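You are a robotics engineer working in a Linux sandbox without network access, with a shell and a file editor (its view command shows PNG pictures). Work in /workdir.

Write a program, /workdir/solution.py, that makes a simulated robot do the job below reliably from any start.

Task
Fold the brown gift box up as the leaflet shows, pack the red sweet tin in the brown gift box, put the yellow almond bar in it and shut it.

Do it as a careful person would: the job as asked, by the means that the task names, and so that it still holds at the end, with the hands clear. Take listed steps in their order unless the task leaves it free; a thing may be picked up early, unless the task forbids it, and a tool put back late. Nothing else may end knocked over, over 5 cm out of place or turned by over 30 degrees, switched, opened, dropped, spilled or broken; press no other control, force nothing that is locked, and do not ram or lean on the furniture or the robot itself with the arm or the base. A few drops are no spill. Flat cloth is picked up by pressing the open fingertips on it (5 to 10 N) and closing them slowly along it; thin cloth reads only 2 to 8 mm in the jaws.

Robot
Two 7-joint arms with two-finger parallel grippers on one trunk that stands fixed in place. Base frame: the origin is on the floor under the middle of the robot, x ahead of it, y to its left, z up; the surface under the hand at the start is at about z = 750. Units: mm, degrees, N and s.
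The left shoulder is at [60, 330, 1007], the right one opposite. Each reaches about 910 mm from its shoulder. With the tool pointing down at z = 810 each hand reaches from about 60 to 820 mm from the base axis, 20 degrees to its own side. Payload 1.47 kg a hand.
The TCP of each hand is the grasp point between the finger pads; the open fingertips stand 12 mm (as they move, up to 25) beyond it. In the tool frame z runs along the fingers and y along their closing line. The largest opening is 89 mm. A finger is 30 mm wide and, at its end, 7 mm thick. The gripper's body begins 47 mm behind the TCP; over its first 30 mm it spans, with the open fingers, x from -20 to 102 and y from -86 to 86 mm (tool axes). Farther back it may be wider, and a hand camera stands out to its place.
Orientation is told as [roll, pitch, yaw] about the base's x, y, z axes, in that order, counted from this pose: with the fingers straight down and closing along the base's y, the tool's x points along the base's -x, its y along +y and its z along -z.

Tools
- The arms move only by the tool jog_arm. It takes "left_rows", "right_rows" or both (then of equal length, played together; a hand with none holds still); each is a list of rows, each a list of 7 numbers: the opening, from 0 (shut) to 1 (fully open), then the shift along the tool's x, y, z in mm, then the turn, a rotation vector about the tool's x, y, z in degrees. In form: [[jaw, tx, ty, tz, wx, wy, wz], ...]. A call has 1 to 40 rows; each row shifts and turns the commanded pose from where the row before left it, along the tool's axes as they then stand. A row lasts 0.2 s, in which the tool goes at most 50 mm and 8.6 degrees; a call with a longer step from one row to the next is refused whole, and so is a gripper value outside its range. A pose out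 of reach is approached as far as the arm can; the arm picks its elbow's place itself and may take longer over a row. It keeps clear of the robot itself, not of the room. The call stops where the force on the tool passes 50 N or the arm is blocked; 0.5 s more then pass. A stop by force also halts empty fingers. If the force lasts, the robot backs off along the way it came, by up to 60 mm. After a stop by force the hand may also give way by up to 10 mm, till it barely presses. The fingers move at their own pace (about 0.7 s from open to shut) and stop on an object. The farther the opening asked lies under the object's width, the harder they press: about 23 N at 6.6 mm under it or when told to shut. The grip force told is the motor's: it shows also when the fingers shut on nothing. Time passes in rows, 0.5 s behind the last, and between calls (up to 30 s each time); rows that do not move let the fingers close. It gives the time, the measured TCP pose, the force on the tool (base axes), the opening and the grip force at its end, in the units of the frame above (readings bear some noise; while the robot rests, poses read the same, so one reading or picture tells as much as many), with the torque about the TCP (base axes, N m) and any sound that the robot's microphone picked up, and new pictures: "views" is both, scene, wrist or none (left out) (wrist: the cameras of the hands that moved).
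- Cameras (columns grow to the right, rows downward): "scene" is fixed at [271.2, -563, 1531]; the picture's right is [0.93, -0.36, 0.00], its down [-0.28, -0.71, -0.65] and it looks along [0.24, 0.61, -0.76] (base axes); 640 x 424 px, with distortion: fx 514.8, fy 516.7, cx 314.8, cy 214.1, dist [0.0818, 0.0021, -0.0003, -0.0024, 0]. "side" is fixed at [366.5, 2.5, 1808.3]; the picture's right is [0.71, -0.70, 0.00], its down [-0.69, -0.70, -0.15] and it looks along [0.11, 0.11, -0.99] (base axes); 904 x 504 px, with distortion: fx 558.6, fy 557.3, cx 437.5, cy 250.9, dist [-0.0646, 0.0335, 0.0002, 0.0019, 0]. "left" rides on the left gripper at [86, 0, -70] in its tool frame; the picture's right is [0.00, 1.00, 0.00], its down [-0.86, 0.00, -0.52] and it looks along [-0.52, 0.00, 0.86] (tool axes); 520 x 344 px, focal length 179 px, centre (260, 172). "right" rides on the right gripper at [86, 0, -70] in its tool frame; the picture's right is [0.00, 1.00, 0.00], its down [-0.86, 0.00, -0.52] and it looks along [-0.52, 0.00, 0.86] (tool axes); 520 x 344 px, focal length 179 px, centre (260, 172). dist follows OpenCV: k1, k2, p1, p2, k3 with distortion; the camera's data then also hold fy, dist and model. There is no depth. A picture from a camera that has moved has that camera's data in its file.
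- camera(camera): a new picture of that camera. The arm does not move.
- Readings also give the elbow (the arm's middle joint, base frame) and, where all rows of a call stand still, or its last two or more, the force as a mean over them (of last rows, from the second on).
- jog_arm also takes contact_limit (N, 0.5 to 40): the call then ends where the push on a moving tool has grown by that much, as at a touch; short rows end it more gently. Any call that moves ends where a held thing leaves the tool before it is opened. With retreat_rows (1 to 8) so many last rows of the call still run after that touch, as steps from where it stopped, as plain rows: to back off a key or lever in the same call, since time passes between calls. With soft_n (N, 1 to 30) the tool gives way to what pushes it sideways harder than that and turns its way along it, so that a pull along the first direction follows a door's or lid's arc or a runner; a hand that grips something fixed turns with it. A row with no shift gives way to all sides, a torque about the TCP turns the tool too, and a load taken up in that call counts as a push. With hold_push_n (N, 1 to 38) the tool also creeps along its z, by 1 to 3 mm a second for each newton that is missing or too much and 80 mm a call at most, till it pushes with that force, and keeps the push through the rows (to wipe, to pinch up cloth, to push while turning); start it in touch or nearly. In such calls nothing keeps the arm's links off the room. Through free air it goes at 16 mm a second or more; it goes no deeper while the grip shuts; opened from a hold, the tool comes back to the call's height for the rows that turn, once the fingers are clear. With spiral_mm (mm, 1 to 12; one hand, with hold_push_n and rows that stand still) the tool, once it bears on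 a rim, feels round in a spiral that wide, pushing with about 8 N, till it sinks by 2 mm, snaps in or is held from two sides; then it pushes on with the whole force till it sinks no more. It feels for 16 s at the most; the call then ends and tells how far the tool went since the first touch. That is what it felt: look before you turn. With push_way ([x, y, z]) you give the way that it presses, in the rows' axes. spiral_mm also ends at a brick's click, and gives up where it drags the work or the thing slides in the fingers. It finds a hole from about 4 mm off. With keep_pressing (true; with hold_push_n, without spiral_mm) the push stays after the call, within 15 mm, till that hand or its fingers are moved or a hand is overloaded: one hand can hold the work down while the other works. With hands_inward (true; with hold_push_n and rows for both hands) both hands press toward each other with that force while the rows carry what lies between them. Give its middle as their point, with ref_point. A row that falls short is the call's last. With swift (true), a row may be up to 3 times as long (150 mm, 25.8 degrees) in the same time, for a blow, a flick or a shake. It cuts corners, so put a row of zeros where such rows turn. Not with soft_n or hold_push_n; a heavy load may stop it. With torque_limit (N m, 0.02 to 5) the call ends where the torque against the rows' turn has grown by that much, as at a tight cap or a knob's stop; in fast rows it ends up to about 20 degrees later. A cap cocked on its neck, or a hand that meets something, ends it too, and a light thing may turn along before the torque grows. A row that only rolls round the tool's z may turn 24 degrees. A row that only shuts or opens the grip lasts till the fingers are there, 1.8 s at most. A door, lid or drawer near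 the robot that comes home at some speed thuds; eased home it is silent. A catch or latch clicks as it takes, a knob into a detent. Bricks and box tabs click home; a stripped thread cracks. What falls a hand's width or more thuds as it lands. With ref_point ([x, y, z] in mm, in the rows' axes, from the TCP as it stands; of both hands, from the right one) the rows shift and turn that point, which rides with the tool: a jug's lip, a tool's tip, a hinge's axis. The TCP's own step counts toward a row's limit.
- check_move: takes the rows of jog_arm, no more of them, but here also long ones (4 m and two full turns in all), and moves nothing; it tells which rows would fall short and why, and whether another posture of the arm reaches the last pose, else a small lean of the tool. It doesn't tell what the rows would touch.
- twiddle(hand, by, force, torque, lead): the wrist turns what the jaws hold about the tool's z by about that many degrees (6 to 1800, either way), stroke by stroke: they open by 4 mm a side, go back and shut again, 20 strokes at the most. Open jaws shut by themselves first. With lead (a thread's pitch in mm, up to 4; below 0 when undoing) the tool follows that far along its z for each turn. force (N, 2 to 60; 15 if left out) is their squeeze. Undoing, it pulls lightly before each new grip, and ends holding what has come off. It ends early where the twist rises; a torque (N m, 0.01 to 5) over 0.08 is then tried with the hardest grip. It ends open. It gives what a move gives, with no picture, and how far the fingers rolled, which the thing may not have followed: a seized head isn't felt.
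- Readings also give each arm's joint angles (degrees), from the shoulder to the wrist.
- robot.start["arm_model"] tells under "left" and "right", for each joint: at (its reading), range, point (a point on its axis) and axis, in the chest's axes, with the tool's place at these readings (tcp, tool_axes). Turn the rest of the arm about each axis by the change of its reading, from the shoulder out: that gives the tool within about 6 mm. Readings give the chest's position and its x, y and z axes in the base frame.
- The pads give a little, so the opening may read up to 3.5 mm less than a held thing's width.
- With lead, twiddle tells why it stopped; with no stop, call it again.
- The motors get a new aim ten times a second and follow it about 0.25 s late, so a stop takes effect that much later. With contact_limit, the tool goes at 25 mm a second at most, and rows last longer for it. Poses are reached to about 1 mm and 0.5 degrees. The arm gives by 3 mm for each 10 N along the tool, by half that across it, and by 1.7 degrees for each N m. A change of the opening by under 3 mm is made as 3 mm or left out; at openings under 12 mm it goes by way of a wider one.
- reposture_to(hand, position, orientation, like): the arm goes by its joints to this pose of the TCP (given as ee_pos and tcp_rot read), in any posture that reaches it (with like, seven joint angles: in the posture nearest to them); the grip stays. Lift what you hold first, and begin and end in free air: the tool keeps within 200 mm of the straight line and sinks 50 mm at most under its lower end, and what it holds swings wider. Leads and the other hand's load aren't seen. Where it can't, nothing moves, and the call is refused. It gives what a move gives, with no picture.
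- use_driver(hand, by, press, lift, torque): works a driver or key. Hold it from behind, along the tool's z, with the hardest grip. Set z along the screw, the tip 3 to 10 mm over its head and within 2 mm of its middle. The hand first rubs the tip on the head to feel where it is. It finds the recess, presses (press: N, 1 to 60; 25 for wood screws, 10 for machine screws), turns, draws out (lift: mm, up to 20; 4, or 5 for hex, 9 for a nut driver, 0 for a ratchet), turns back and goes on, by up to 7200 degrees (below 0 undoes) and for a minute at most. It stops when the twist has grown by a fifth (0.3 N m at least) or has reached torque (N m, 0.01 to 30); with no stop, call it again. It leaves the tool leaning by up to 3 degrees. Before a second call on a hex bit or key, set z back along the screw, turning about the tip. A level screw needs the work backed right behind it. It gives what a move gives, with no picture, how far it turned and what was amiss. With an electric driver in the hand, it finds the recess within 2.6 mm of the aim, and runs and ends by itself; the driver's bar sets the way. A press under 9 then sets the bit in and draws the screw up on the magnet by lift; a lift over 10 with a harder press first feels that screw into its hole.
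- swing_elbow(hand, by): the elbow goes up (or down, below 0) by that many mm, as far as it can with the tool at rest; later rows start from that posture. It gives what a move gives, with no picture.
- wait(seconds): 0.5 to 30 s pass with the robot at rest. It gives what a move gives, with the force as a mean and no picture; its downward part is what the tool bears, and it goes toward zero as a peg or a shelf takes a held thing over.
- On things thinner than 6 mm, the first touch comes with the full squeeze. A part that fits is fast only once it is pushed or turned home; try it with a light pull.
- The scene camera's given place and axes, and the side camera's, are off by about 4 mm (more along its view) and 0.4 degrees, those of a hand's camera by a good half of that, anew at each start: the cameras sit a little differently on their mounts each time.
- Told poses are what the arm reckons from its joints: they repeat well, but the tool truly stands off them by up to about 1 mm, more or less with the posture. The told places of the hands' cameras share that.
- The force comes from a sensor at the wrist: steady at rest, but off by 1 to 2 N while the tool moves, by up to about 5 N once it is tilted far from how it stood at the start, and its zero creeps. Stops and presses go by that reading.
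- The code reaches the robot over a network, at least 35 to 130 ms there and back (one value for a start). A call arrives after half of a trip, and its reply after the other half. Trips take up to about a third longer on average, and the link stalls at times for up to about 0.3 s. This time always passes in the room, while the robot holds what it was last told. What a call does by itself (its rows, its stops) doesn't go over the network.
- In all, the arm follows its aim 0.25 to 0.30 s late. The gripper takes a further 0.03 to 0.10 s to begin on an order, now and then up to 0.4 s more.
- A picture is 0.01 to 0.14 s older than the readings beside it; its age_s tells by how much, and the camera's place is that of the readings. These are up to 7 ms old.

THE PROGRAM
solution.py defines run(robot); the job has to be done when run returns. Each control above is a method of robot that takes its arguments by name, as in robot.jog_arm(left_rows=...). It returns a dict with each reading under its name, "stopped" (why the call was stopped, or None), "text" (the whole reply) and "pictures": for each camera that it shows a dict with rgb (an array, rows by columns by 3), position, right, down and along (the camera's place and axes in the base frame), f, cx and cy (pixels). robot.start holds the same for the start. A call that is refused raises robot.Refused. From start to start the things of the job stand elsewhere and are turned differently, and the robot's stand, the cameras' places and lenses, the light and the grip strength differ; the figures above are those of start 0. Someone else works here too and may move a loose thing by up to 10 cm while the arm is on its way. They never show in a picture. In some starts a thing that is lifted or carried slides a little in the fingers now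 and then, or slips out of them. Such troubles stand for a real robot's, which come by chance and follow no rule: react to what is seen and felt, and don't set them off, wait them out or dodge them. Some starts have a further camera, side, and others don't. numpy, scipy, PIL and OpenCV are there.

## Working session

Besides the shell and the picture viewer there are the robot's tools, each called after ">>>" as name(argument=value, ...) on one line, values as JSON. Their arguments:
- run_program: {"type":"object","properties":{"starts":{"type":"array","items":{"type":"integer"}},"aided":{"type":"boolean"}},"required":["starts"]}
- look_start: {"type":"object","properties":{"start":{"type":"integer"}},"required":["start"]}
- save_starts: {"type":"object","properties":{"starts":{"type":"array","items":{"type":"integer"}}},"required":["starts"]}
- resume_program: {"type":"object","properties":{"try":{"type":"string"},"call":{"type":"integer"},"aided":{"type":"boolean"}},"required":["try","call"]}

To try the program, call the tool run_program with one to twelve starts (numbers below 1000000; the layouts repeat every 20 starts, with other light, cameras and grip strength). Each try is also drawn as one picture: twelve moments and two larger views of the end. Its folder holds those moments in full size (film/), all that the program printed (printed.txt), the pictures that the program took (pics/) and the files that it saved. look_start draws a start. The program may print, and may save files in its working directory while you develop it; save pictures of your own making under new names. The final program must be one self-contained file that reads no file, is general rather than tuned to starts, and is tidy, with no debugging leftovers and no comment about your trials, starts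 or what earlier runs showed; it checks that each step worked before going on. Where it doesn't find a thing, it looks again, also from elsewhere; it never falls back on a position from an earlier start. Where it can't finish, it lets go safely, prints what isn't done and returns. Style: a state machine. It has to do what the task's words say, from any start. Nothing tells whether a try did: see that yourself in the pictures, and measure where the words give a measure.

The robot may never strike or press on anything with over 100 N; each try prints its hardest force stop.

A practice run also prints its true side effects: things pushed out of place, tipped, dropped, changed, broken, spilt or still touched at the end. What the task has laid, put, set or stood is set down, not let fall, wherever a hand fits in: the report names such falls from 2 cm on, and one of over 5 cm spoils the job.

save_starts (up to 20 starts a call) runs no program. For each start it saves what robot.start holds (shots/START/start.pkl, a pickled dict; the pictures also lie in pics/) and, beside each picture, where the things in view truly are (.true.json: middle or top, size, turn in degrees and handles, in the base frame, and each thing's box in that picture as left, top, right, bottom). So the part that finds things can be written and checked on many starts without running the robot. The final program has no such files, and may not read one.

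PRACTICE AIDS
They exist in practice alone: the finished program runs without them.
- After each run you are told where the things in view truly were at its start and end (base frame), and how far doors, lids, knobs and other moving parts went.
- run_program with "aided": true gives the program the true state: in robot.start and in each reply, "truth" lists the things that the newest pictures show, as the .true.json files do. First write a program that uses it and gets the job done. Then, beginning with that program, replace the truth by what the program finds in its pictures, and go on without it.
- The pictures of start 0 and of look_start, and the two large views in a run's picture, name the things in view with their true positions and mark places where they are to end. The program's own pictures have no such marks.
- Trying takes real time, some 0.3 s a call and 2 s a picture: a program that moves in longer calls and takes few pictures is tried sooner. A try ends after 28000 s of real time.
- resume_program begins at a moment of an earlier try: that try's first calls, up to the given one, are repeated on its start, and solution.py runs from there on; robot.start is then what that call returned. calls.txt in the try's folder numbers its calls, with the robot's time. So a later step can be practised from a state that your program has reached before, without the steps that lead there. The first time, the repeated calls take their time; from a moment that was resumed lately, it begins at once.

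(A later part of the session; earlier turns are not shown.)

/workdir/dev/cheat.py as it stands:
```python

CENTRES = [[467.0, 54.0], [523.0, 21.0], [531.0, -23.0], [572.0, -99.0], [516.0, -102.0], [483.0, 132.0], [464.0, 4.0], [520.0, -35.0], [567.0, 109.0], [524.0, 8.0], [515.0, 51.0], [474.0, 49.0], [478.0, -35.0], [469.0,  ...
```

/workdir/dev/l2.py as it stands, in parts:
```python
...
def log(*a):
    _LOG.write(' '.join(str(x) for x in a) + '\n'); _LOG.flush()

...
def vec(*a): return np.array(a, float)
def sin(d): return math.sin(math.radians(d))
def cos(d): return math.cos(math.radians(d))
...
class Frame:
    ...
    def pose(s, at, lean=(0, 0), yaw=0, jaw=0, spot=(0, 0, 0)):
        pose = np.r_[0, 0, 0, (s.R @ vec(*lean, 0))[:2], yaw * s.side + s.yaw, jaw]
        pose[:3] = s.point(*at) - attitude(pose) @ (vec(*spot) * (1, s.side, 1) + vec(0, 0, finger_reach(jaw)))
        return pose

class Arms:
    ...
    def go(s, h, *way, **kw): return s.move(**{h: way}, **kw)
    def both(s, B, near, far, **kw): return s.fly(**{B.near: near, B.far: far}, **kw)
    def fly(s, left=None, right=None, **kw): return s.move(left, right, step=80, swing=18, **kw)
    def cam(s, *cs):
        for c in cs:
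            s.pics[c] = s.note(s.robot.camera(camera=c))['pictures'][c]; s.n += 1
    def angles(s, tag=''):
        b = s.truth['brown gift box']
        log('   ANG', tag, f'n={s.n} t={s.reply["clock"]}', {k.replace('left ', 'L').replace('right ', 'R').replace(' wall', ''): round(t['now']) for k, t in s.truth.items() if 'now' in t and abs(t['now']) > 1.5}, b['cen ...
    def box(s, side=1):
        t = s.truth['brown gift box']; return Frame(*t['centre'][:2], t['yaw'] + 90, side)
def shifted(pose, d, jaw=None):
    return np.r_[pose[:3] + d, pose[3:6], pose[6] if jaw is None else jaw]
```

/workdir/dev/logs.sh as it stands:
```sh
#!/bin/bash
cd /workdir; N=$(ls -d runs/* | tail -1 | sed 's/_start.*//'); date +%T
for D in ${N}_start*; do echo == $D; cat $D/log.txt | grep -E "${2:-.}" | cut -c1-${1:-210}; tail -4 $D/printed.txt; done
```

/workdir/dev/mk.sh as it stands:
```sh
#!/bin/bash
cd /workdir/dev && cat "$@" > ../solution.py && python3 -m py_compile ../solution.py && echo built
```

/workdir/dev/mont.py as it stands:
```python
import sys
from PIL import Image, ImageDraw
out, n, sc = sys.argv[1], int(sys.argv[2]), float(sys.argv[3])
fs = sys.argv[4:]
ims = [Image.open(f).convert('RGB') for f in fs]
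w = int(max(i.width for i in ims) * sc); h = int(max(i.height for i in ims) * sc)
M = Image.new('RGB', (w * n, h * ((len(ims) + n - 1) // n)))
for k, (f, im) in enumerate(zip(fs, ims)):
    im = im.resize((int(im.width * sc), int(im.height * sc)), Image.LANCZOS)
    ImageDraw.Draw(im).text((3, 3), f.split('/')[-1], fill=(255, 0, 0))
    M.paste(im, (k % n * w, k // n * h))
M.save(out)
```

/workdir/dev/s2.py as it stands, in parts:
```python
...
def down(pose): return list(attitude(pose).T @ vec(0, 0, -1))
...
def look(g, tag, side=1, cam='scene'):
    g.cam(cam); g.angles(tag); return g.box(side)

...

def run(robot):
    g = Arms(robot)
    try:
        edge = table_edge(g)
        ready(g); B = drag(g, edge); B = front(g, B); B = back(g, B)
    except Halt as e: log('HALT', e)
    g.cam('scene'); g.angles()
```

```bash
cd /workdir; dev/logs.sh 260
```

```text
18:46:12
== runs/020_start16
[3] touch t=12.4 l err=[-0.1 -0.2 -2.  -0.1 -0.  -0.1] F=[-2.   0.3  7.6] w=89.3   
[4] drag t=14.4 l err=[ 1.5  0.4  0.2  0.1 -0.1  0.3] F=[2.  0.1 6.3] w=89.3   
   ANG dragged to [485. 106. 750.] n=5 t=14.4 {} [521.0, 103.0, 751.0] 9.0 0
[6] drag t=16.0 l err=[-0.6 -0.6  0.  -0.   0.1 -0.4] F=[ 1.6 -0.1  5.7] w=88.7   
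   ANG dragged to [485. 106. 750.] n=7 t=16.0 {} [498.0, 105.0, 751.0] 6.0 0
[8] drag t=17.3 l err=[ 0.3 -0.4 -0.1 -0.2  0.1  0.3] F=[ 2.  -1.3  6.2] w=89.3   
   ANG dragged to [485. 106. 750.] n=9 t=17.3 {} [492.0, 106.0, 751.0] 5.0 0
   ANG held n=14 t=22.0 {} [494.0, 106.0, 751.0] 5.0 0
[17] fold t=28.2 r err=[-3.2  1.3  8.2 -0.5 -0.1 -0.3] F=[-11.   -5.7  15. ] w=0.0   
   ANG  n=17 t=28.2 {'Rfront ear': -35, 'Lfront ear': -35, 'front': 149} [499.0, 105.0, 751.0] 6.0 0
[19]  t=32.1 l err=[ -5.9   1.9 -17.2   1.   -0.2  -0.5] F=[-0.1 -0.8 -0.1] w=88.7   
   ANG front done n=20 t=32.1 {'Rfront ear': -17, 'Lfront ear': -17, 'front': 76} [499.0, 105.0, 752.0] 6.0 0
[24] under t=40.0 r err=[-0.  -0.1  0.8 -0.   0.2  0. ] F=[ 0.6 -0.1 -0.6] w=0.0   
[25] set down t=41.0 l err=[ 0.6 -0.2  1.2  0.3  0.3 -0.1] F=[-0.4 -0.2  2.5] w=3.2   
   ANG released n=27 t=42.3 {'Rfront ear': -17, 'Lfront ear': -16, 'front': 79, 'Rlid wing': 4} [498.0, 105.0, 765.0] 6.0 7
   ANG held n=31 t=46.8 {'Rfront ear': -16, 'Lfront ear': -12, 'front': 76, 'back': 12, 'lid': 6, 'Rlid wing': 15} [496.0, 106.0, 751.0] 7.0 0
[32] sweep t=49.0 r err=[-0.9 -0.3  1.7 -0.3  0.3 -0. ] F=[ 2.2 -0.6 -0.1] w=0.0   
   ANG  n=32 t=49.0 {'Rfront ear': -16, 'Lfront ear': -12, 'front': 76, 'back': 88, 'lid': 7, 'Rlid wing': 21} [497.0, 106.0, 751.0] 7.0 0
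   ANG  n=33 t=50.4 {'Rfront ear': -16, 'Lfront ear': -12, 'front': 76, 'back': 38, 'Rlid wing': 9} [497.0, 106.0, 751.0] 7.0 0
[34]  t=51.5 l err=[ -2.3   2.8 -14.    0.1   0.5  -0. ] F=[-0.1 -0.2 -0.4] w=88.7   
[38] sweep t=60.3 r err=[-0.1 -0.2  0.1 -0.2  0.3  0. ] F=[ 1.8 -1.1 -0.1] w=0.0   
   ANG  n=38 t=60.3 {'Rfront ear': -16, 'Lfront ear': -12, 'Louter': 2, 'front': 76, 'back': 37, 'lid': 4, 'Rlid wing': 19} [493.0, 109.0, 755.0] 7.0 2
[39] down t=62.8 r err=[ 0.1  0.8  2.3 -0.   0.2  0. ] F=[ 2.1 -0.2  2.8] w=0.0   
   ANG down n=40 t=62.8 {'Rfront ear': -16, 'Lfront ear': -12, 'front': 76, 'back': 116, 'Rlid wing': 9} [493.0, 109.0, 751.0] 7.0 0
[41] fold 135 t=64.0 r err=[ 0.4  1.1  1.7 -0.2 -0.3 -0.2] F=[2.6 1.2 1.2] w=0.0   
   ANG  n=41 t=64.0 {'Rfront ear': -16, 'Lfront ear': -12, 'front': 76, 'back': 130, 'Rlid wing': 9} [493.0, 109.0, 752.0] 6.0 0
[42] fold 150 t=65.1 r err=[ 3.6  1.6  7.3 -0.6 -0.3 -0.3] F=[4.2 0.3 8.6] w=0.0   
   ANG  n=42 t=65.1 {'Rfront ear': -16, 'Lfront ear': -12, 'front': 76, 'Lback ear': -2, 'Rback ear': -2, 'back': 137, 'Rlid wing': 9} [493.0, 109.0, 751.0] 6.0 0
[43] fold 163 t=66.1 r err=[ 6.8  2.  15.4 -1.  -0.4 -0.3] F=[ 4.2 -1.5 18.9] w=0.0   
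   ANG  n=43 t=66.1 {'Rfront ear': -16, 'Lfront ear': -12, 'front': 76, 'Lback ear': -8, 'Rback ear': -8, 'back': 141, 'Rlid wing': 9} [493.0, 109.0, 751.0] 6.0 0
[45]  t=69.8 l err=[ -1.8   0.7 -10.5  -0.4  -0.1   0.5] F=[ 0.6 -0.2 -0.3] w=88.7   
   ANG back done n=46 t=69.8 {'Rfront ear': -16, 'Lfront ear': -12, 'front': 76, 'back': 69, 'Rlid wing': 9} [492.0, 109.0, 752.0] 6.0 0
   ANG  n=47 t=69.8 {'Rfront ear': -16, 'Lfront ear': -12, 'front': 76, 'back': 69, 'Rlid wing': 9} [492.0, 109.0, 752.0] 6.0 0
== runs/020_start6
[3] touch t=5.5 l err=[ 0.5 -0.4 -1.7 -0.1 -0.   0. ] F=[-2.9  1.8  7.9] w=89.3   
[4] drag t=7.4 l err=[ 1.3 -0.4  0.1 -0.2  0.1  0.1] F=[2.6 0.8 6.3] w=89.3   
   ANG dragged to [392.   4. 750.] n=5 t=7.4 {} [421.0, -1.0, 751.0] 8.0 0
[6] drag t=8.8 l err=[ 0.6 -0.4 -0.2 -0.1  0.3  0.1] F=[ 2.6 -0.6  6. ] w=89.3   
   ANG dragged to [392.   4. 750.] n=7 t=8.8 {} [404.0, 2.0, 751.0] 6.0 0
[8] drag t=10.2 l err=[-0.3 -0.3 -0.2 -0.1  0.1 -0.1] F=[ 2.4 -0.2  6.1] w=89.3   
   ANG dragged to [392.   4. 750.] n=9 t=10.2 {} [397.0, 3.0, 751.0] 5.0 0
   ANG held n=14 t=14.7 {} [398.0, 3.0, 751.0] 5.0 0
[17] fold t=22.0 r err=[-2.7  0.5  7.1 -0.6 -0.3  0.1] F=[-9.6 -5.1 15.7] w=0.0   
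   ANG  n=17 t=22.0 {'Rfront ear': -42, 'Lfront ear': -42, 'front': 151} [402.0, 1.0, 751.0] 6.0 0
[19]  t=25.3 l err=[ -3.6   2.8 -14.6   0.9  -0.1  -1.1] F=[-0.2 -0.1 -0.1] w=88.7   
   ANG front done n=20 t=25.3 {'Rfront ear': -22, 'Lfront ear': -22, 'front': 77} [401.0, 2.0, 752.0] 6.0 0
[24] under t=32.9 r err=[ 0.6 -0.6  0.6  0.1 -0.1  0.1] F=[-0.2  0.2 -0.4] w=0.0   
[25] set down t=34.0 l err=[ 1.  -0.7  0.1 -0.2  0.5  0.5] F=[0.3 0.3 0.5] w=3.1   
   ANG released n=27 t=35.2 {'Rfront ear': -22, 'Lfront ear': -22, 'front': 80, 'Rlid wing': 4} [400.0, 1.0, 766.0] 6.0 7
   ANG held n=31 t=39.9 {'Rfront ear': -22, 'Lfront ear': -19, 'front': 77, 'back': 12, 'lid': 5, 'Rlid wing': 15} [399.0, 2.0, 751.0] 8.0 0
[32] sweep t=42.1 r err=[-0.2 -1.1  0.8 -0.   0.1  0.1] F=[ 1.4 -0.5 -0.4] w=0.0   
   ANG  n=32 t=42.1 {'Rfront ear': -22, 'Lfront ear': -19, 'front': 77, 'back': 84, 'lid': 7, 'Rlid wing': 28} [400.0, 2.0, 751.0] 8.0 0
   ANG  n=33 t=43.5 {'Rfront ear': -22, 'Lfront ear': -19, 'front': 77, 'back': 36, 'Rlid wing': 12} [400.0, 2.0, 751.0] 8.0 0
[34]  t=44.6 l err=[ -1.8   2.8 -14.4   0.1   0.3  -0.2] F=[-0.2 -0.1 -0.1] w=88.7   
[38] sweep t=52.0 r err=[ 0.3 -0.5 -0.2  0.1  0.   0.1] F=[ 1.2 -1.1  0.3] w=0.0   
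   ANG  n=38 t=52.0 {'Rfront ear': -22, 'Louter': 2, 'Lfront ear': -19, 'front': 77, 'back': 35, 'lid': 4, 'Rlid wing': 25} [397.0, 5.0, 755.0] 7.0 2
[39] down t=54.4 r err=[ 0.9  0.2  1.9 -0.2 -0.   0.1] F=[ 1.6 -0.2  3. ] w=0.0   
   ANG down n=40 t=54.4 {'Rfront ear': -22, 'Lfront ear': -19, 'front': 77, 'back': 116, 'Rlid wing': 12} [397.0, 5.0, 751.0] 7.0 0
[41] fold 135 t=55.6 r err=[ 0.9  0.7  0.9 -0.1 -0.  -0.1] F=[2.2 1.3 1.4] w=0.0   
   ANG  n=41 t=55.6 {'Rfront ear': -22, 'Lfront ear': -19, 'front': 77, 'back': 131, 'Rlid wing': 12} [396.0, 5.0, 752.0] 7.0 0
[42] fold 150 t=56.7 r err=[ 3.9  1.1  6.4 -0.5 -0.1 -0.2] F=[ 4.7 -0.4 11.4] w=0.0   
   ANG  n=42 t=56.7 {'Rfront ear': -22, 'Lfront ear': -19, 'Lback ear': -3, 'front': 77, 'back': 138, 'Rback ear': -3, 'Rlid wing': 12} [396.0, 5.0, 751.0] 7.0 0
[43] fold 163 t=57.7 r err=[ 7.2  2.1 14.3 -0.8  0.1 -0.2] F=[ 6.3 -2.4 25. ] w=0.0   
   ANG  n=43 t=57.7 {'Rfront ear': -22, 'Lfront ear': -19, 'Lback ear': -10, 'front': 77, 'back': 142, 'Rback ear': -10, 'Rlid wing': 12} [396.0, 5.0, 751.0] 7.0 0
[45]  t=61.2 l err=[-3.  -0.2 -9.3 -0.6 -0.7  0.5] F=[-0.1  0.3 -0.4] w=88.7   
   ANG back done n=46 t=61.2 {'Rfront ear': -22, 'Lfront ear': -19, 'front': 77, 'back': 70, 'Rlid wing': 12} [396.0, 5.0, 752.0] 7.0 0
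   ANG  n=47 t=61.2 {'Rfront ear': -22, 'Lfront ear': -19, 'front': 77, 'back': 70, 'Rlid wing': 12} [396.0, 5.0, 752.0] 7.0 0
```

```bash
cd /workdir/dev; tail -4 ../runs/020_start6/calls.txt | cut -c1-150; python3 - <<'E'
s=open('s2.py').read()
open('s2.py','w').write(s[:s.index('def run(robot)')])
E
cat > s3.py <<'E'

def pinch(B, z=35, jaw=0, roll=0, x=-64): return B.pose((x, -30, z), (0, -30 - roll), -270, jaw)

def ear_pose(B, e, wall, a, r=42, h=22):
    w, m, y = vec(e * cos(wall), 0, sin(wall)), vec(-e * sin(wall), 0, cos(wall)), vec(0, 1, 0)
    u, n = sin(a) * m + cos(a) * y, -cos(a) * m + sin(a) * y
    return B.pose(vec(64 * e, 94.5, 1.5) + h * w + r * u + n * (1.5 + 16 * abs(n[0]) + 5 * abs(n[1])), (0, 45), 0, 0)

def ears(g, B):
    w, h = B.near, B.far
    out = lambda p, y, z: shifted(p, B.R @ vec(0, y, z))
    first = ear_pose(B, 1, 70, -30)
    g.both(B, [out(first, 120, 110), out(first, 70, 30), first], [out(pinch(B, jaw=.6, x=-68), -120, 110), out(pinch(B, jaw=.6, x=-68), -30, 52), pinch(B, jaw=.6, x=-68)], still=1)
    g.go(h, pinch(B)); look(g, 'pinched')
    g.go(w, *[ear_pose(B, 1, 76, a) for a in range(0, 121, 20)], tag='ear'); g.angles()
    for a in (140, 155, 170):
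        g.go(w, ear_pose(B, 1, 70, a), step=15, tag=f'ear {a}'); g.angles()
    g.go(w, *[ear_pose(B, 1, 70, a) for a in (140, 110, 80, 60)]); look(g, 'back ear')
    first = ear_pose(B, -1, 90, -45)
    g.fly(**{w: [out(g.aim[w], 50, 60), out(first, 60, 70), out(first, 10, 10), first]})
    g.go(w, *[ear_pose(B, -1, 90, a) for a in range(-20, 121, 20)], tag='ear'); g.angles()
    for a in (140, 155, 170):
        g.go(w, ear_pose(B, -1, 90, a), step=15, tag=f'ear {a}'); g.angles()
    g.go(w, *[ear_pose(B, -1, 90, a) for a in (140, 110, 80, 60)]); look(g, 'front ear')
    g.fly(**{w: [out(g.aim[w], 60, 70)]})
    return g.box(B.side)

def let_go(g, B):
    g.go(B.far, pinch(B, jaw=.5))
    g.fly(**{B.far: [shifted(pinch(B, jaw=.5), B.R @ vec(0, -40, 70)), shifted(pinch(B, jaw=.5), B.R @ vec(0, -140, 110))]})

def run(robot):
    g = Arms(robot, {'left': 90, 'right': -90})
    try:
        B = look(g, 'start', -1)
        ears(g, B); let_go(g, B); B = look(g, 'swap', 1); ears(g, B)
    except Halt as e: log('HALT', e)
    g.cam('scene', 'left', 'right'); g.angles()
E
./mk.sh l2.py cheat.py s2.py s3.py
```

```text
44 60.2 s jog_arm
45 61.2 s jog_arm
46 61.4 s camera
47 61.5 s camera
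built
```

>>> resume_program(try="020_start6", call=45, aided=true)

```text
start 6: the program ran to its end; ended at 110 s after 41 calls; force stops 0; side effects: gift box front is still touched; picture: runs/021_start6/film.png
truly, at the start (base frame, mm): brown gift box middle [464.0, 4.0, 751.0], turned -81.0 degrees; red sweet tin middle [501.0, 302.0, 760.0], turned -87.0 degrees; brown gift box inside top [468.0, 4.0, 753.0], turned -81.0 degrees; yellow almond bar middle [509.0, -314.0, 759.0], turned -100.0 degrees; brown gift box left inner wall middle [432.0, 200.0, 751.0], turned to 0.0 degrees (shut 90.0, open 0.0); brown gift box left wall top middle [438.0, 166.0, 751.0], turned to 0.0 degrees (shut 90.0, open 0.0); brown gift box right front ear middle [391.0, -134.0, 751.0], turned to -0.0 degrees (shut 90.0, open 0.0); brown gift box left outer wall middle [443.0, 132.0, 751.0], turned to 0.0 degrees (shut 90.0, open 0.0); brown gift box left front ear middle [351.0, 110.0, 751.0], turned to -0.0 degrees (shut 90.0, open 0.0); brown gift box left back ear middle [537.0, 141.0, 751.0], turned to 0.0 degrees (shut 90.0, open 0.0); brown gift box right outer wall middle [485.0, -125.0, 751.0], turned to 0.0 degrees (shut 90.0, open 0.0); brown gift box right wall top middle [490.0, -159.0, 751.0], turned to 0.0 degrees (shut 90.0, open 0.0); brown gift box right inner wall middle [496.0, -193.0, 751.0], turned to 0.0 degrees (shut 90.0, open 0.0); brown gift box front wall middle [370.0, -12.0, 751.0], turned to 0.0 degrees (shut 90.0, open 0.0); brown gift box left lid wing middle [635.0, 143.0, 751.0], turned to 0.0 degrees (shut 90.0, open 0.0); brown gift box back wall middle [558.0, 19.0, 751.0], turned to -0.0 degrees (shut 90.0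, open 0.0)
truly, at the end (base frame, mm): brown gift box middle [396.0, 3.0, 752.0], turned -83.0 degrees; red sweet tin middle [501.0, 302.0, 760.0], turned -87.0 degrees; brown gift box inside top [400.0, 4.0, 754.0], turned -83.0 degrees; yellow almond bar middle [509.0, -314.0, 759.0], turned -100.0 degrees; brown gift box front wall middle [333.0, -5.0, 784.0], turned to 89.2 degrees (shut 90.0, open 0.0); brown gift box right front ear middle [373.0, -97.0, 783.0], turned to 86.1 degrees (shut 90.0, open 0.0); brown gift box left inner wall middle [371.0, 201.0, 752.0], turned to 0.3 degrees (shut 90.0, open 0.0); brown gift box left wall top middle [376.0, 167.0, 752.0], turned to -0.3 degrees (shut 90.0, open 0.0); brown gift box right outer wall middle [413.0, -126.0, 752.0], turned to 0.0 degrees (shut 90.0, open 0.0); brown gift box left front ear middle [349.0, 96.0, 783.0], turned to 84.5 degrees (shut 90.0, open 0.0); brown gift box right back ear middle [464.0, -89.0, 792.0], turned to 80.5 degrees (shut 90.0, open 0.0); brown gift box left outer wall middle [380.0, 132.0, 752.0], turned to 0.1 degrees (shut 90.0, open 0.0); brown gift box right wall top middle [417.0, -160.0, 752.0], turned to 0.0 degrees (shut 90.0, open 0.0); brown gift box back wall middle [476.0, 13.0, 779.0], turned to 59.5 degrees (shut 90.0, open 0.0); brown gift box left back ear middle [439.0, 109.0, 792.0], turned to 80.7 degrees (shut 90.0, open 0.0); brown gift box right inner wall middle [421.0, -194.0, 752.0], turned to -0.0 degrees (shut 90.0, open 0.0)
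truly, parts that move: brown gift box left inner wall turns from 90 (shut) to 0 (open) degrees: 0 at the start, 0 to 0.4 on the way, 0.3 at the end; brown gift box left wall top turns from 90 (shut) to 0 (open) degrees: 0 at the start, -0.3 to 0.1 on the way, -0.3 at the end; brown gift box right front ear turns from 90 (shut) to 0 (open) degrees: -0 at the start, -41.7 to 167.8 on the way, 86.1 at the end; brown gift box left outer wall turns from 90 (shut) to 0 (open) degrees: 0 at the start, 0 to 2 on the way, 0.1 at the end; brown gift box left front ear turns from 90 (shut) to 0 (open) degrees: -0 at the start, -41.7 to 166.4 on the way, 84.5 at the end; brown gift box left back ear turns from 90 (shut) to 0 (open) degrees: 0 at the start, -9.7 to 160.1 on the way, 80.7 at the end; brown gift box right outer wall turns from 90 (shut) to 0 (open) degrees: 0 at the start, 0 to 0.7 on the way, 0 at the end; brown gift box right wall top turns from 90 (shut) to 0 (open) degrees: 0 at the start, 0 to 0 on the way, 0 at the end
```

```bash
cd /workdir; dev/logs.sh 260
```

```text
18:53:08
== runs/021_start6
   ANG start n=1 t=61.2 {'Lfront ear': -19, 'Rlid wing': 12, 'front': 77} [396.0, 5.0, 752.0] 7.0 0
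   ANG pinched n=4 t=66.4 {'Lfront ear': -19, 'Rlid wing': 12, 'front': 90, 'back': 67, 'Rfront ear': -22} [397.0, 6.0, 752.0] 7.0 0
[5] ear t=68.6 r err=[-0.3  0.4  0.6 -0.2  0.1  0.1] F=[-0.3 -0.9  0.6] w=0.0   
   ANG  n=5 t=68.6 {'Lfront ear': -19, 'Rlid wing': 12, 'Rback ear': 112, 'front': 90, 'back': 75, 'Rfront ear': -22} [397.0, 6.0, 752.0] 7.0 0
[6] ear 140 t=69.5 r err=[ 0.6  0.3  0.6 -0.2 -0.   0.1] F=[-0.3 -0.4  0.5] w=0.0   
   ANG  n=6 t=69.5 {'Lfront ear': -19, 'Rlid wing': 12, 'Rback ear': 131, 'front': 89, 'back': 66, 'Rfront ear': -22} [397.0, 6.0, 752.0] 7.0 0
[7] ear 155 t=70.3 r err=[ 0.5  0.3  0.  -0.2 -0.   0.1] F=[-0.2 -0.8  0.5] w=0.0   
   ANG  n=7 t=70.3 {'Lfront ear': -19, 'Rlid wing': 12, 'Rback ear': 145, 'front': 89, 'back': 64, 'Rfront ear': -22} [397.0, 6.0, 752.0] 7.0 0
[8] ear 170 t=71.2 r err=[ 0.3  0.4  0.2 -0.2 -0.   0.1] F=[-0.7 -0.7  0.1] w=0.0   
   ANG  n=8 t=71.2 {'Lfront ear': -19, 'Rlid wing': 12, 'Rback ear': 160, 'front': 89, 'back': 60, 'Rfront ear': -22} [397.0, 6.0, 752.0] 7.0 0
   ANG back ear n=10 t=72.6 {'Lfront ear': -19, 'Rlid wing': 12, 'Rback ear': 81, 'front': 90, 'back': 60, 'Rfront ear': -22} [397.0, 6.0, 752.0] 7.0 0
[12] ear t=77.5 r err=[ 0.2 -0.4  0.6 -0.2 -0.   0.1] F=[ 0.  -1.   0.4] w=0.0   
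   ANG  n=12 t=77.5 {'Lfront ear': -19, 'Rlid wing': 12, 'Rback ear': 81, 'front': 90, 'back': 60, 'Rfront ear': 114} [396.0, 7.0, 752.0] 7.0 0
[13] ear 140 t=78.3 r err=[ 0.4 -0.   0.7 -0.2 -0.   0.1] F=[ 0.5 -0.9  0.4] w=0.0   
   ANG  n=13 t=78.3 {'Lfront ear': -19, 'Rlid wing': 12, 'Rback ear': 81, 'front': 90, 'back': 60, 'Rfront ear': 136} [396.0, 6.0, 752.0] 7.0 0
[14] ear 155 t=79.2 r err=[-0.1 -0.9  0.4 -0.2  0.1  0.1] F=[ 0.6 -0.4 -0.1] w=0.0   
   ANG  n=14 t=79.2 {'Lfront ear': -19, 'Rlid wing': 12, 'Rback ear': 81, 'front': 90, 'back': 60, 'Rfront ear': 152} [396.0, 6.0, 752.0] 7.0 0
[15] ear 170 t=80.2 r err=[ 0.   0.   0.6 -0.2 -0.   0.1] F=[ 0.8 -0.5  0.2] w=0.0   
   ANG  n=15 t=80.2 {'Lfront ear': -19, 'Rlid wing': 12, 'Rback ear': 81, 'front': 90, 'back': 60, 'Rfront ear': 168} [396.0, 6.0, 752.0] 7.0 0
   ANG front ear n=17 t=81.6 {'Lfront ear': -19, 'Rlid wing': 12, 'Rback ear': 81, 'front': 90, 'back': 60, 'Rfront ear': 86} [396.0, 6.0, 752.0] 7.0 0
   ANG swap n=21 t=85.5 {'Lfront ear': -19, 'Rlid wing': 12, 'Rback ear': 81, 'front': 78, 'back': 60, 'Rfront ear': 86} [396.0, 6.0, 751.0] 7.0 0
   ANG pinched n=24 t=92.0 {'Lfront ear': -19, 'Rlid wing': 12, 'Rback ear': 80, 'front': 89, 'back': 60, 'Rfront ear': 86} [396.0, 3.0, 752.0] 7.0 1
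[25] ear t=95.0 l err=[ 1.   0.3  0.4 -0.1  0.2  0.1] F=[-0.4  0.9  0.2] w=0.0   
   ANG  n=25 t=95.0 {'Lback ear': 111, 'Lfront ear': -19, 'Rlid wing': 12, 'Rback ear': 80, 'front': 89, 'back': 76, 'Rfront ear': 86} [396.0, 3.0, 752.0] 7.0 0
[26] ear 140 t=95.8 l err=[ 0.4  0.2 -0.  -0.   0.2  0.1] F=[-0.5  0.9 -0.1] w=0.0   
   ANG  n=26 t=95.8 {'Lback ear': 130, 'Lfront ear': -19, 'Rlid wing': 12, 'Rback ear': 80, 'front': 89, 'back': 68, 'Rfront ear': 86} [396.0, 2.0, 752.0] 7.0 1
[27] ear 155 t=96.7 l err=[ 0.2 -0.5 -0.2 -0.   0.3 -0. ] F=[-0.8  0.2  0.2] w=0.0   
   ANG  n=27 t=96.7 {'Lback ear': 144, 'Lfront ear': -19, 'Rlid wing': 12, 'Rback ear': 80, 'front': 89, 'back': 64, 'Rfront ear': 86} [397.0, 2.0, 752.0] 7.0 1
[28] ear 170 t=97.6 l err=[ 0.6 -0.4 -0.6 -0.1  0.2  0.1] F=[-0.9  0.3 -0.1] w=0.0   
   ANG  n=28 t=97.6 {'Lback ear': 160, 'Lfront ear': -19, 'Rlid wing': 12, 'Rback ear': 80, 'front': 89, 'back': 60, 'Rfront ear': 86} [397.0, 2.0, 752.0] 7.0 1
   ANG back ear n=30 t=99.0 {'Lback ear': 81, 'Lfront ear': -19, 'Rlid wing': 12, 'Rback ear': 80, 'front': 89, 'back': 59, 'Rfront ear': 86} [396.0, 3.0, 752.0] 7.0 1
[32] ear t=104.0 l err=[ 0.9 -0.3 -0.2 -0.1  0.1  0.1] F=[-0.2  1.   0.1] w=0.0   
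   ANG  n=32 t=104.0 {'Lback ear': 81, 'Lfront ear': 112, 'Rlid wing': 12, 'Rback ear': 80, 'front': 89, 'back': 59, 'Rfront ear': 86} [396.0, 2.0, 752.0] 7.0 0
[33] ear 140 t=104.8 l err=[ 0.5 -0.1 -0.2 -0.1  0.2  0.1] F=[ 0.2  0.7 -0.3] w=0.0   
   ANG  n=33 t=104.8 {'Lback ear': 81, 'Lfront ear': 134, 'Rlid wing': 12, 'Rback ear': 80, 'front': 89, 'back': 59, 'Rfront ear': 86} [396.0, 3.0, 752.0] 7.0 1
[34] ear 155 t=105.7 l err=[ 0.4 -0.1 -0.2 -0.2  0.1  0.1] F=[ 0.4  0.6 -0.1] w=0.0   
   ANG  n=34 t=105.7 {'Lback ear': 81, 'Lfront ear': 150, 'Rlid wing': 12, 'Rback ear': 80, 'front': 89, 'back': 59, 'Rfront ear': 86} [396.0, 3.0, 752.0] 7.0 1
[35] ear 170 t=106.6 l err=[ 0.8  0.1 -0.1 -0.2  0.2  0.2] F=[ 0.3  0.4 -0.4] w=0.0   
   ANG  n=35 t=106.6 {'Lback ear': 81, 'Lfront ear': 166, 'Rlid wing': 12, 'Rback ear': 80, 'front': 89, 'back': 59, 'Rfront ear': 86} [396.0, 3.0, 752.0] 7.0 1
   ANG front ear n=37 t=108.0 {'Lback ear': 81, 'Lfront ear': 85, 'Rlid wing': 12, 'Rback ear': 80, 'front': 89, 'back': 60, 'Rfront ear': 86} [396.0, 3.0, 752.0] 7.0 1
   ANG  n=41 t=110.0 {'Lback ear': 81, 'Lfront ear': 84, 'Rlid wing': 12, 'Rback ear': 80, 'front': 89, 'back': 60, 'Rfront ear': 86} [396.0, 3.0, 752.0] 7.0 1
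```

```bash
cd /workdir
tail -5 runs/021_start6/calls.txt; ls runs/021_start6/pics | tail -8; python3 dev/mont.py w/m.png 2 1.0 $(ls runs/021_start6/pics/*.png | tail -3)
```

```text
82 108.1 s camera
83 110.0 s jog_arm
84 110.1 s camera
85 110.2 s camera
86 110.3 s camera
099_scene.json
099_scene.png
101_scene.json
101_scene.png
102_left.json
102_left.png
103_right.json
103_right.png
```

View /workdir/w/m.png

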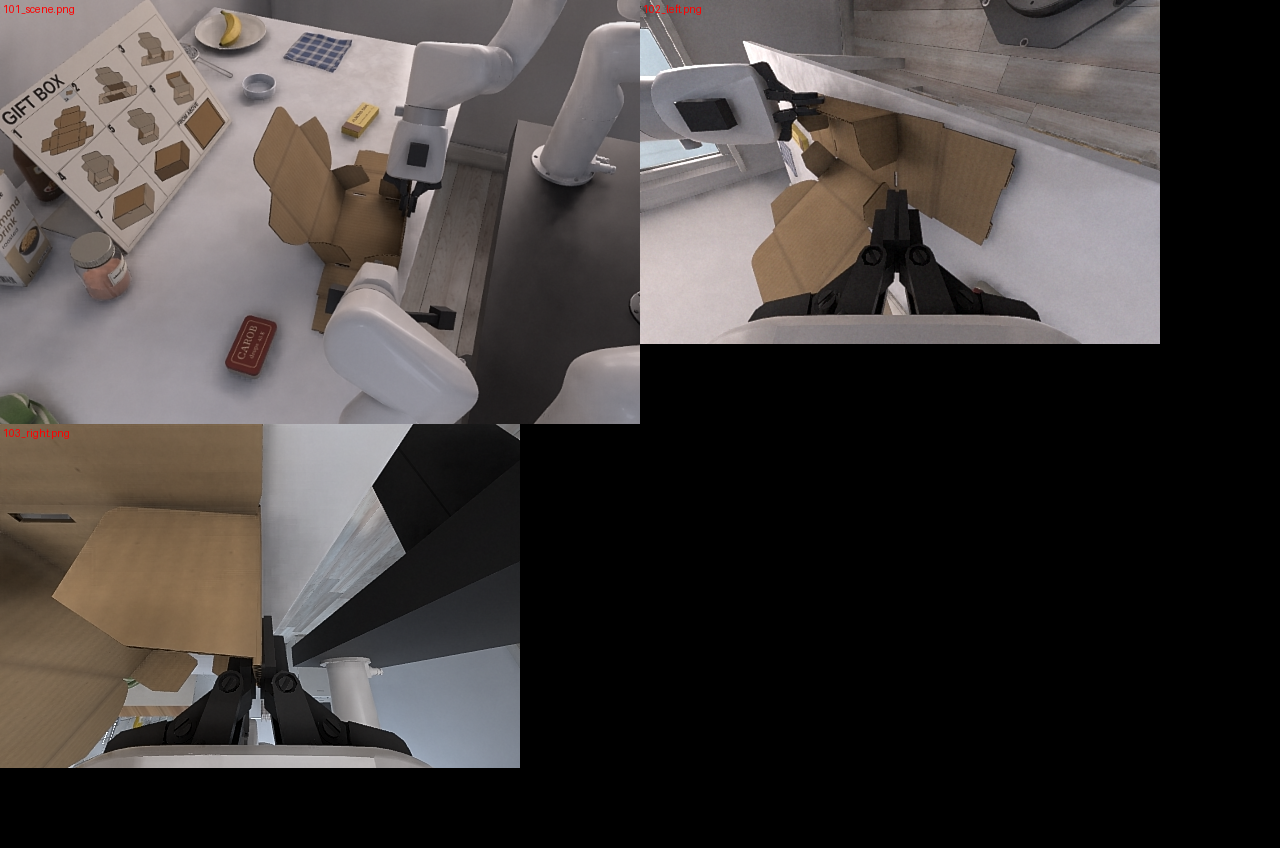

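```bash
cd /workdir/dev; python3 - <<'E'
s=open('s3.py').read()
open('s3.py','w').write(s[:s.index('def run(robot)')])
E
cat > s4.py <<'E'

def span(B, x, inner, outer):
    d = vec(*outer) - vec(*inner); mid = (vec(*outer) + vec(*inner)) / 2
    return B.pose((x, *mid), (0, math.degrees(math.atan2(-d[1], d[0]))), 0, np.hypot(*d) / 88.8)

def side_wall(g, B):
    w, h = B.near, B.far
    def N(y, z, lean=60, yaw=90, x=-25): return B.pose((x, y, z), (0, lean), yaw, 0, (16 * sin(yaw), -7 * cos(yaw), 0))
    def A(a, lean, yaw, r=112, x=-25): return N(97.7 + r * cos(a) + 1.5 * sin(a), 1.5 + r * sin(a) - 1.5 * cos(a), lean, yaw, x)
    g.fly(**{w: [N(250, 110, 50, 45), N(265, 60)]})
    g.go(h, pinch(B, 68, roll=12), still=1)
    g.go(w, N(250, 52), N(205, 50), tag='under'); look(g, 'under')
    g.go(h, pinch(B, 36))
    g.go(h, g.aim[h], still=2, hold_push_n=12, keep_pressing=True, push_way=down(g.aim[h]), tag='hold'); look(g, 'down')
    g.go(w, A(40, 60, 90), A(55, 55, 80), A(70, 50, 45), A(85, 45, 10, x=-15), A(97, 45, 0, x=-10), tag='up'); look(g, 'up')
    x = -5
    g.go(w, span(B, x, (82, 108), (82.1, 107.9)), span(B, x, (78, 108), (93, 95)), span(B, x, (75, 107), (106, 81)), span(B, x, (72, 107), (118, 68)), span(B, x, (62, 100), (112, 64)), span(B, x, (53, 90), (107, 59)), span(B, x, (48, 79), (103, 53)), span(B, x, (47, 68), (101, 48)), tag='over'); look(g, 'over')
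    g.go(w, span(B, x, (48, 55), (100, 42)), span(B, x, (52, 43), (100, 36)), tag='dip'); look(g, 'dip')
    g.go(w, span(B, x, (58, 34), (100, 31)), span(B, x, (66, 27), (100, 27)), tag='dip'); look(g, 'dip')
    g.go(w, span(B, x, (73, 24), (100, 24)), span(B, x, (80, 22), (100, 22)), tag='dip'); look(g, 'dip')
    g.go(w, shifted(span(B, x, (88.5, 22), (99.5, 22)), 0, 0), still=4, tag='pinch'); look(g, 'pinched')
    log(g.reply['text'][-600:])
    g.go(w, span(B, x, (76, 22), (112, 22)), still=2); look(g, 'opened')
    g.go(w, span(B, x, (76, 110), (112, 110))); look(g, 'left')

def run(robot):
    g = Arms(robot, {'left': 0, 'right': -270})
    g.aim['right'][6] = 0
    try:
        B = look(g, 'start', 1)
        side_wall(g, B)
    except Halt as e: log('HALT', e)
    g.cam('scene', 'left', 'right'); g.angles()
E
sed -i "s/{k.replace('left ', 'L').replace('right ', 'R').replace(' wall', ''): round(t\['now'\]) for k, t in s.truth.items() if 'now' in t and abs(t\['now'\]) > 1.5}/' '.join(k.replace('left ', 'L').replace('right ', 'R').replace(' wall', '').replace('wall ', '').replace('front ', 'f').replace('back ', 'b').replace('lid ', '') + '=' + str(round(t['now'])) for k, t in sorted(s.truth.items()) if 'now' in t and abs(t['now']) > 1.5)/" l2.py
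./mk.sh l2.py cheat.py s2.py s3.py s4.py
```

```text
built
```

>>> resume_program(try="021_start6", call=83, aided=true)

```text
start 6: the program ran to its end; ended at 145 s after 31 calls; force stops 0; side effects: gift box front is still touched; gift box left inner is still touched; picture: runs/022_start6/film.png
truly, at the start (base frame, mm): brown gift box middle [464.0, 4.0, 751.0], turned -81.0 degrees; red sweet tin middle [501.0, 302.0, 760.0], turned -87.0 degrees; brown gift box inside top [468.0, 4.0, 753.0], turned -81.0 degrees; yellow almond bar middle [509.0, -314.0, 759.0], turned -100.0 degrees; brown gift box left inner wall middle [432.0, 200.0, 751.0], turned to 0.0 degrees (shut 90.0, open 0.0); brown gift box left wall top middle [438.0, 166.0, 751.0], turned to 0.0 degrees (shut 90.0, open 0.0); brown gift box right front ear middle [391.0, -134.0, 751.0], turned to -0.0 degrees (shut 90.0, open 0.0); brown gift box left outer wall middle [443.0, 132.0, 751.0], turned to 0.0 degrees (shut 90.0, open 0.0); brown gift box left front ear middle [351.0, 110.0, 751.0], turned to -0.0 degrees (shut 90.0, open 0.0); brown gift box left back ear middle [537.0, 141.0, 751.0], turned to 0.0 degrees (shut 90.0, open 0.0); brown gift box right outer wall middle [485.0, -125.0, 751.0], turned to 0.0 degrees (shut 90.0, open 0.0); brown gift box right wall top middle [490.0, -159.0, 751.0], turned to 0.0 degrees (shut 90.0, open 0.0); brown gift box right inner wall middle [496.0, -193.0, 751.0], turned to 0.0 degrees (shut 90.0, open 0.0); brown gift box front wall middle [370.0, -12.0, 751.0], turned to 0.0 degrees (shut 90.0, open 0.0); brown gift box left lid wing middle [635.0, 143.0, 751.0], turned to 0.0 degrees (shut 90.0, open 0.0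); brown gift box back wall middle [558.0, 19.0, 751.0], turned to -0.0 degrees (shut 90.0, open 0.0)
truly, at the end (base frame, mm): brown gift box middle [398.0, 4.0, 752.0], turned -83.0 degrees; red sweet tin middle [501.0, 302.0, 760.0], turned -87.0 degrees; brown gift box inside top [402.0, 4.0, 753.0], turned -83.0 degrees; yellow almond bar middle [509.0, -314.0, 759.0], turned -100.0 degrees; brown gift box front wall middle [334.0, -4.0, 783.0], turned to 89.7 degrees (shut 90.0, open 0.0); brown gift box left inner wall middle [382.0, 126.0, 836.0], turned to 51.5 degrees (shut 90.0, open 0.0); brown gift box right front ear middle [375.0, -97.0, 782.0], turned to 85.9 degrees (shut 90.0, open 0.0); brown gift box left wall top middle [380.0, 140.0, 806.0], turned to 12.5 degrees (shut 90.0, open 0.0); brown gift box left front ear middle [350.0, 95.0, 782.0], turned to 87.1 degrees (shut 90.0, open 0.0); brown gift box left outer wall middle [383.0, 120.0, 777.0], turned to 53.8 degrees (shut 90.0, open 0.0); brown gift box left back ear middle [437.0, 109.0, 791.0], turned to 80.8 degrees (shut 90.0, open 0.0); brown gift box right outer wall middle [414.0, -125.0, 752.0], turned to 0.5 degrees (shut 90.0, open 0.0); brown gift box left lid wing middle [505.0, 129.0, 864.0], turned to 0.1 degrees (shut 90.0, open 0.0); brown gift box right back ear middle [463.0, -88.0, 791.0], turned to 80.3 degrees (shut 90.0, open 0.0); brown gift box back wall middle [476.0, 14.0, 780.0], turned to 62.9 degrees (shut 90.0, open 0.0); brown gift box right wall top middle [419.0, -160.0, 752.0], turned to 1.2 degrees (shut 90.0, open 0.0)
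truly, parts that move: brown gift box left inner wall turns from 90 (shut) to 0 (open) degrees: 0 at the start, 0 to 91.6 on the way, 51.5 at the end; brown gift box left wall top turns from 90 (shut) to 0 (open) degrees: 0 at the start, -0.3 to 15.4 on the way, 12.5 at the end; brown gift box right front ear turns from 90 (shut) to 0 (open) degrees: -0 at the start, -21.5 to 167.8 on the way, 85.9 at the end; brown gift box left outer wall turns from 90 (shut) to 0 (open) degrees: 0 at the start, 0 to 90.8 on the way, 53.8 at the end; brown gift box left front ear turns from 90 (shut) to 0 (open) degrees: -0 at the start, -19.1 to 166.4 on the way, 87.1 at the end; brown gift box left back ear turns from 90 (shut) to 0 (open) degrees: 0 at the start, 0 to 160.1 on the way, 80.8 at the end; brown gift box right outer wall turns from 90 (shut) to 0 (open) degrees: 0 at the start, 0 to 7.1 on the way, 0.5 at the end; brown gift box right wall top turns from 90 (shut) to 0 (open) degrees: 0 at the start, 0 to 2.5 on the way, 1.2 at the end
```

```bash
cd /workdir; dev/logs.sh 260
```

```text
20:53:14
== runs/022_start6
   ANG start n=1 t=110.0 back=60 front=89 Lbear=81 Lfear=84 Rbear=80 Rfear=86 [396.0, 3.0, 752.0] 7.0 1
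[4] under t=115.5 l err=[-1.5 -0.2  0.6  0.  -0.1  0.1] F=[ 0.1 -0.1 -0.5] w=0.0   
   ANG under n=5 t=115.5 back=60 front=83 Lbear=81 Lfear=84 Rbear=80 Rfear=86 Rinner=2 Router=7 Rtop=2 [395.0, 9.0, 784.0] 7.0 14
[7] hold t=117.9 r err=[ 1.2  0.8 -2.1  0.1 -0.2 -0.1] F=[-2.7 -3.2 13.2] w=3.1   
   ANG down n=8 t=117.9 back=60 front=90 Lbear=81 Lfear=84 Linner=6 Louter=18 Ltop=7 Rbear=80 Rfear=86 [397.0, 1.0, 752.0] 7.0 0
[9] up t=121.7 l err=[-1.   0.5  0.1  0.2  0.1  0.1] F=[-0.5  0.9 -0.6] w=0.0   
   ANG up n=10 t=121.7 back=60 front=90 Lbear=91 Lfear=90 Linner=6 Louter=90 Ltop=7 Rbear=80 Rfear=86 [397.0, 1.0, 751.0] 7.0 0
[11] over t=125.8 l err=[-0.5 -1.5  5.  -0.1  0.6 -0.1] F=[-0.5  1.   2.4] w=57.4 STOP row 8 (left hand): the held thing left the tool; the commanded pose is  
[12] over t=126.9 l err=[-0.4 -2.3  4.  -0.2  0.5 -0.4] F=[-0.4  1.1  2.2] w=57.4 STOP row 1 (left hand): the held thing left the tool; the commanded pose is  
[13] over t=127.8 l err=[-0.4 -1.3  1.6 -0.2  0.5 -0.2] F=[-2.   0.   6.8] w=58.0   
   ANG over n=14 t=127.8 back=62 front=90 Lbear=93 Lfear=90 Linner=78 Louter=90 Ltop=14 Rbear=80 Rfear=86 [397.0, 1.0, 751.0] 7.0 0
[15] dip t=129.5 l err=[ 0.5 -8.3 13.9 -0.3  1.1 -0.3] F=[-7.4 -5.8 30.6] w=63.9   
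   ANG dip n=16 t=129.5 back=62 front=90 Lbear=92 Lfear=102 Linner=92 Louter=91 Ltop=4 Rbear=80 Rfear=86 [397.0, 1.0, 751.0] 7.0 0
[17] dip t=131.2 l err=[ 1.4  2.6  3.3 -0.  -0.5  0.5] F=[-0.8  2.9  1.8] w=45.6 STOP row 2 (left hand): the held thing left the tool; the commanded pose is  
[18] dip t=132.2 l err=[ 1.8  1.1  3.5 -0.  -0.6  0.2] F=[-1.3  8.5 12.4] w=45.6   
   ANG dip n=19 t=132.2 back=62 front=90 Lbear=91 Lfear=90 Linner=87 Louter=90 Ltop=7 Rbear=80 Rfear=86 [398.0, 2.0, 751.0] 7.0 0
[20] dip t=133.4 l err=[ 2.9 -4.9  6.9 -0.5  0.1  0.2] F=[ 1.2 -2.1 15.4] w=45.6   
   ANG dip n=21 t=133.4 back=62 front=90 Lbear=89 Lfear=90 Linner=88 Louter=89 Ltop=8 Rbear=80 Rfear=86 [398.0, 2.0, 751.0] 7.0 0
[22] pinch t=135.2 l err=[ 3.  -7.7  7.2 -0.6  0.6  0.1] F=[ 1.8 -8.  11.6] w=45.6   
   ANG pinched n=23 t=135.2 back=62 front=90 Lbear=89 Lfear=90 Linner=88 Louter=89 Ltop=8 Rbear=80 Rfear=86 [398.0, 3.0, 751.0] 7.0 0
9.2, 140.0, -45.7, 43.7, -102.9]
left_elbow: [205.8, 403.9, 1255.8]
right_ee_pos: [339.4, -44.5, 804.5]
right_tcp_rot: [-0.2, -30.3, 97.2]
right_force: [-1.2, 0.2, 10.2]
right_mean force: [-1.27, -0.88, 12.22]
right_still pressing with: 12
right_torque: [-0.01, 0.02, -0.03]
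right_gripper_width: 2.8
right_grip_force: 22.5
right_joint angles: [104.5, 2.9, -65.1, 149.8, 69.8, 29.6, 60.1]
right_elbow: [97.0, -282.1, 1299.1]
left joints allow a turn about the tool's z of: [80.0, -300.0]
chest position: [0.0, -0.1, 1007.1]
chest axes: [[1.0, 0.0, 0.0002], [0.0, 1.0, 0.0002], [-0.0002, -0.0002, 1.0]]
[24]  t=141.8 l err=[ 3.  -7.2  7.6 -0.4  0.7 -0. ] F=[ 1.3 -6.5 15. ] w=45.0   
   ANG opened n=25 t=141.8 back=63 front=90 Lbear=89 Lfear=90 Linner=89 Louter=88 Ltop=8 Rbear=80 Rfear=86 [398.0, 3.0, 751.0] 7.0 0
[26]  t=142.9 l err=[  0.8  -1.4 -30.3  -0.1   0.3   0.1] F=[0.2 0.2 0. ] w=35.3 STOP row 3 (left hand): the held thing left the tool; the commanded pose is  
   ANG left n=28 t=144.3 back=63 front=90 Lbear=81 Lfear=87 Linner=52 Louter=54 Ltop=12 Rbear=80 Rfear=86 [398.0, 4.0, 752.0] 7.0 0
   ANG  n=31 t=144.3 back=63 front=90 Lbear=81 Lfear=87 Linner=52 Louter=54 Ltop=12 Rbear=80 Rfear=86 [398.0, 4.0, 752.0] 7.0 0
```

```bash
cd /workdir
ls runs/022_start6/pics/*.png | tail -13 | tr '\n' ' '; python3 - <<'E'
from PIL import Image
import glob
fs=sorted(glob.glob('/workdir/runs/022_start6/pics/*scene.png'))[-9:]
M=Image.new('RGB',(1260,840))
for k,f in enumerate([fs[i] for i in (0,1,2,3,5,8)]):
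    M.paste(Image.open(f).crop((280,150,460,330)).resize((420,420),Image.LANCZOS),(k%3*420,k//3*420))
M.save('/workdir/w/m.png')
E
```

```text
runs/022_start6/pics/109_scene.png runs/022_start6/pics/112_scene.png runs/022_start6/pics/114_scene.png runs/022_start6/pics/118_scene.png runs/022_start6/pics/120_scene.png runs/022_start6/pics/123_scene.png runs/022_start6/pics/125_scene.png runs/022_start6/pics/127_scene.png runs/022_start6/pics/129_scene.png runs/022_start6/pics/132_scene.png runs/022_start6/pics/133_scene.png runs/022_start6/pics/134_left.png runs/022_start6/pics/135_right.png 
```

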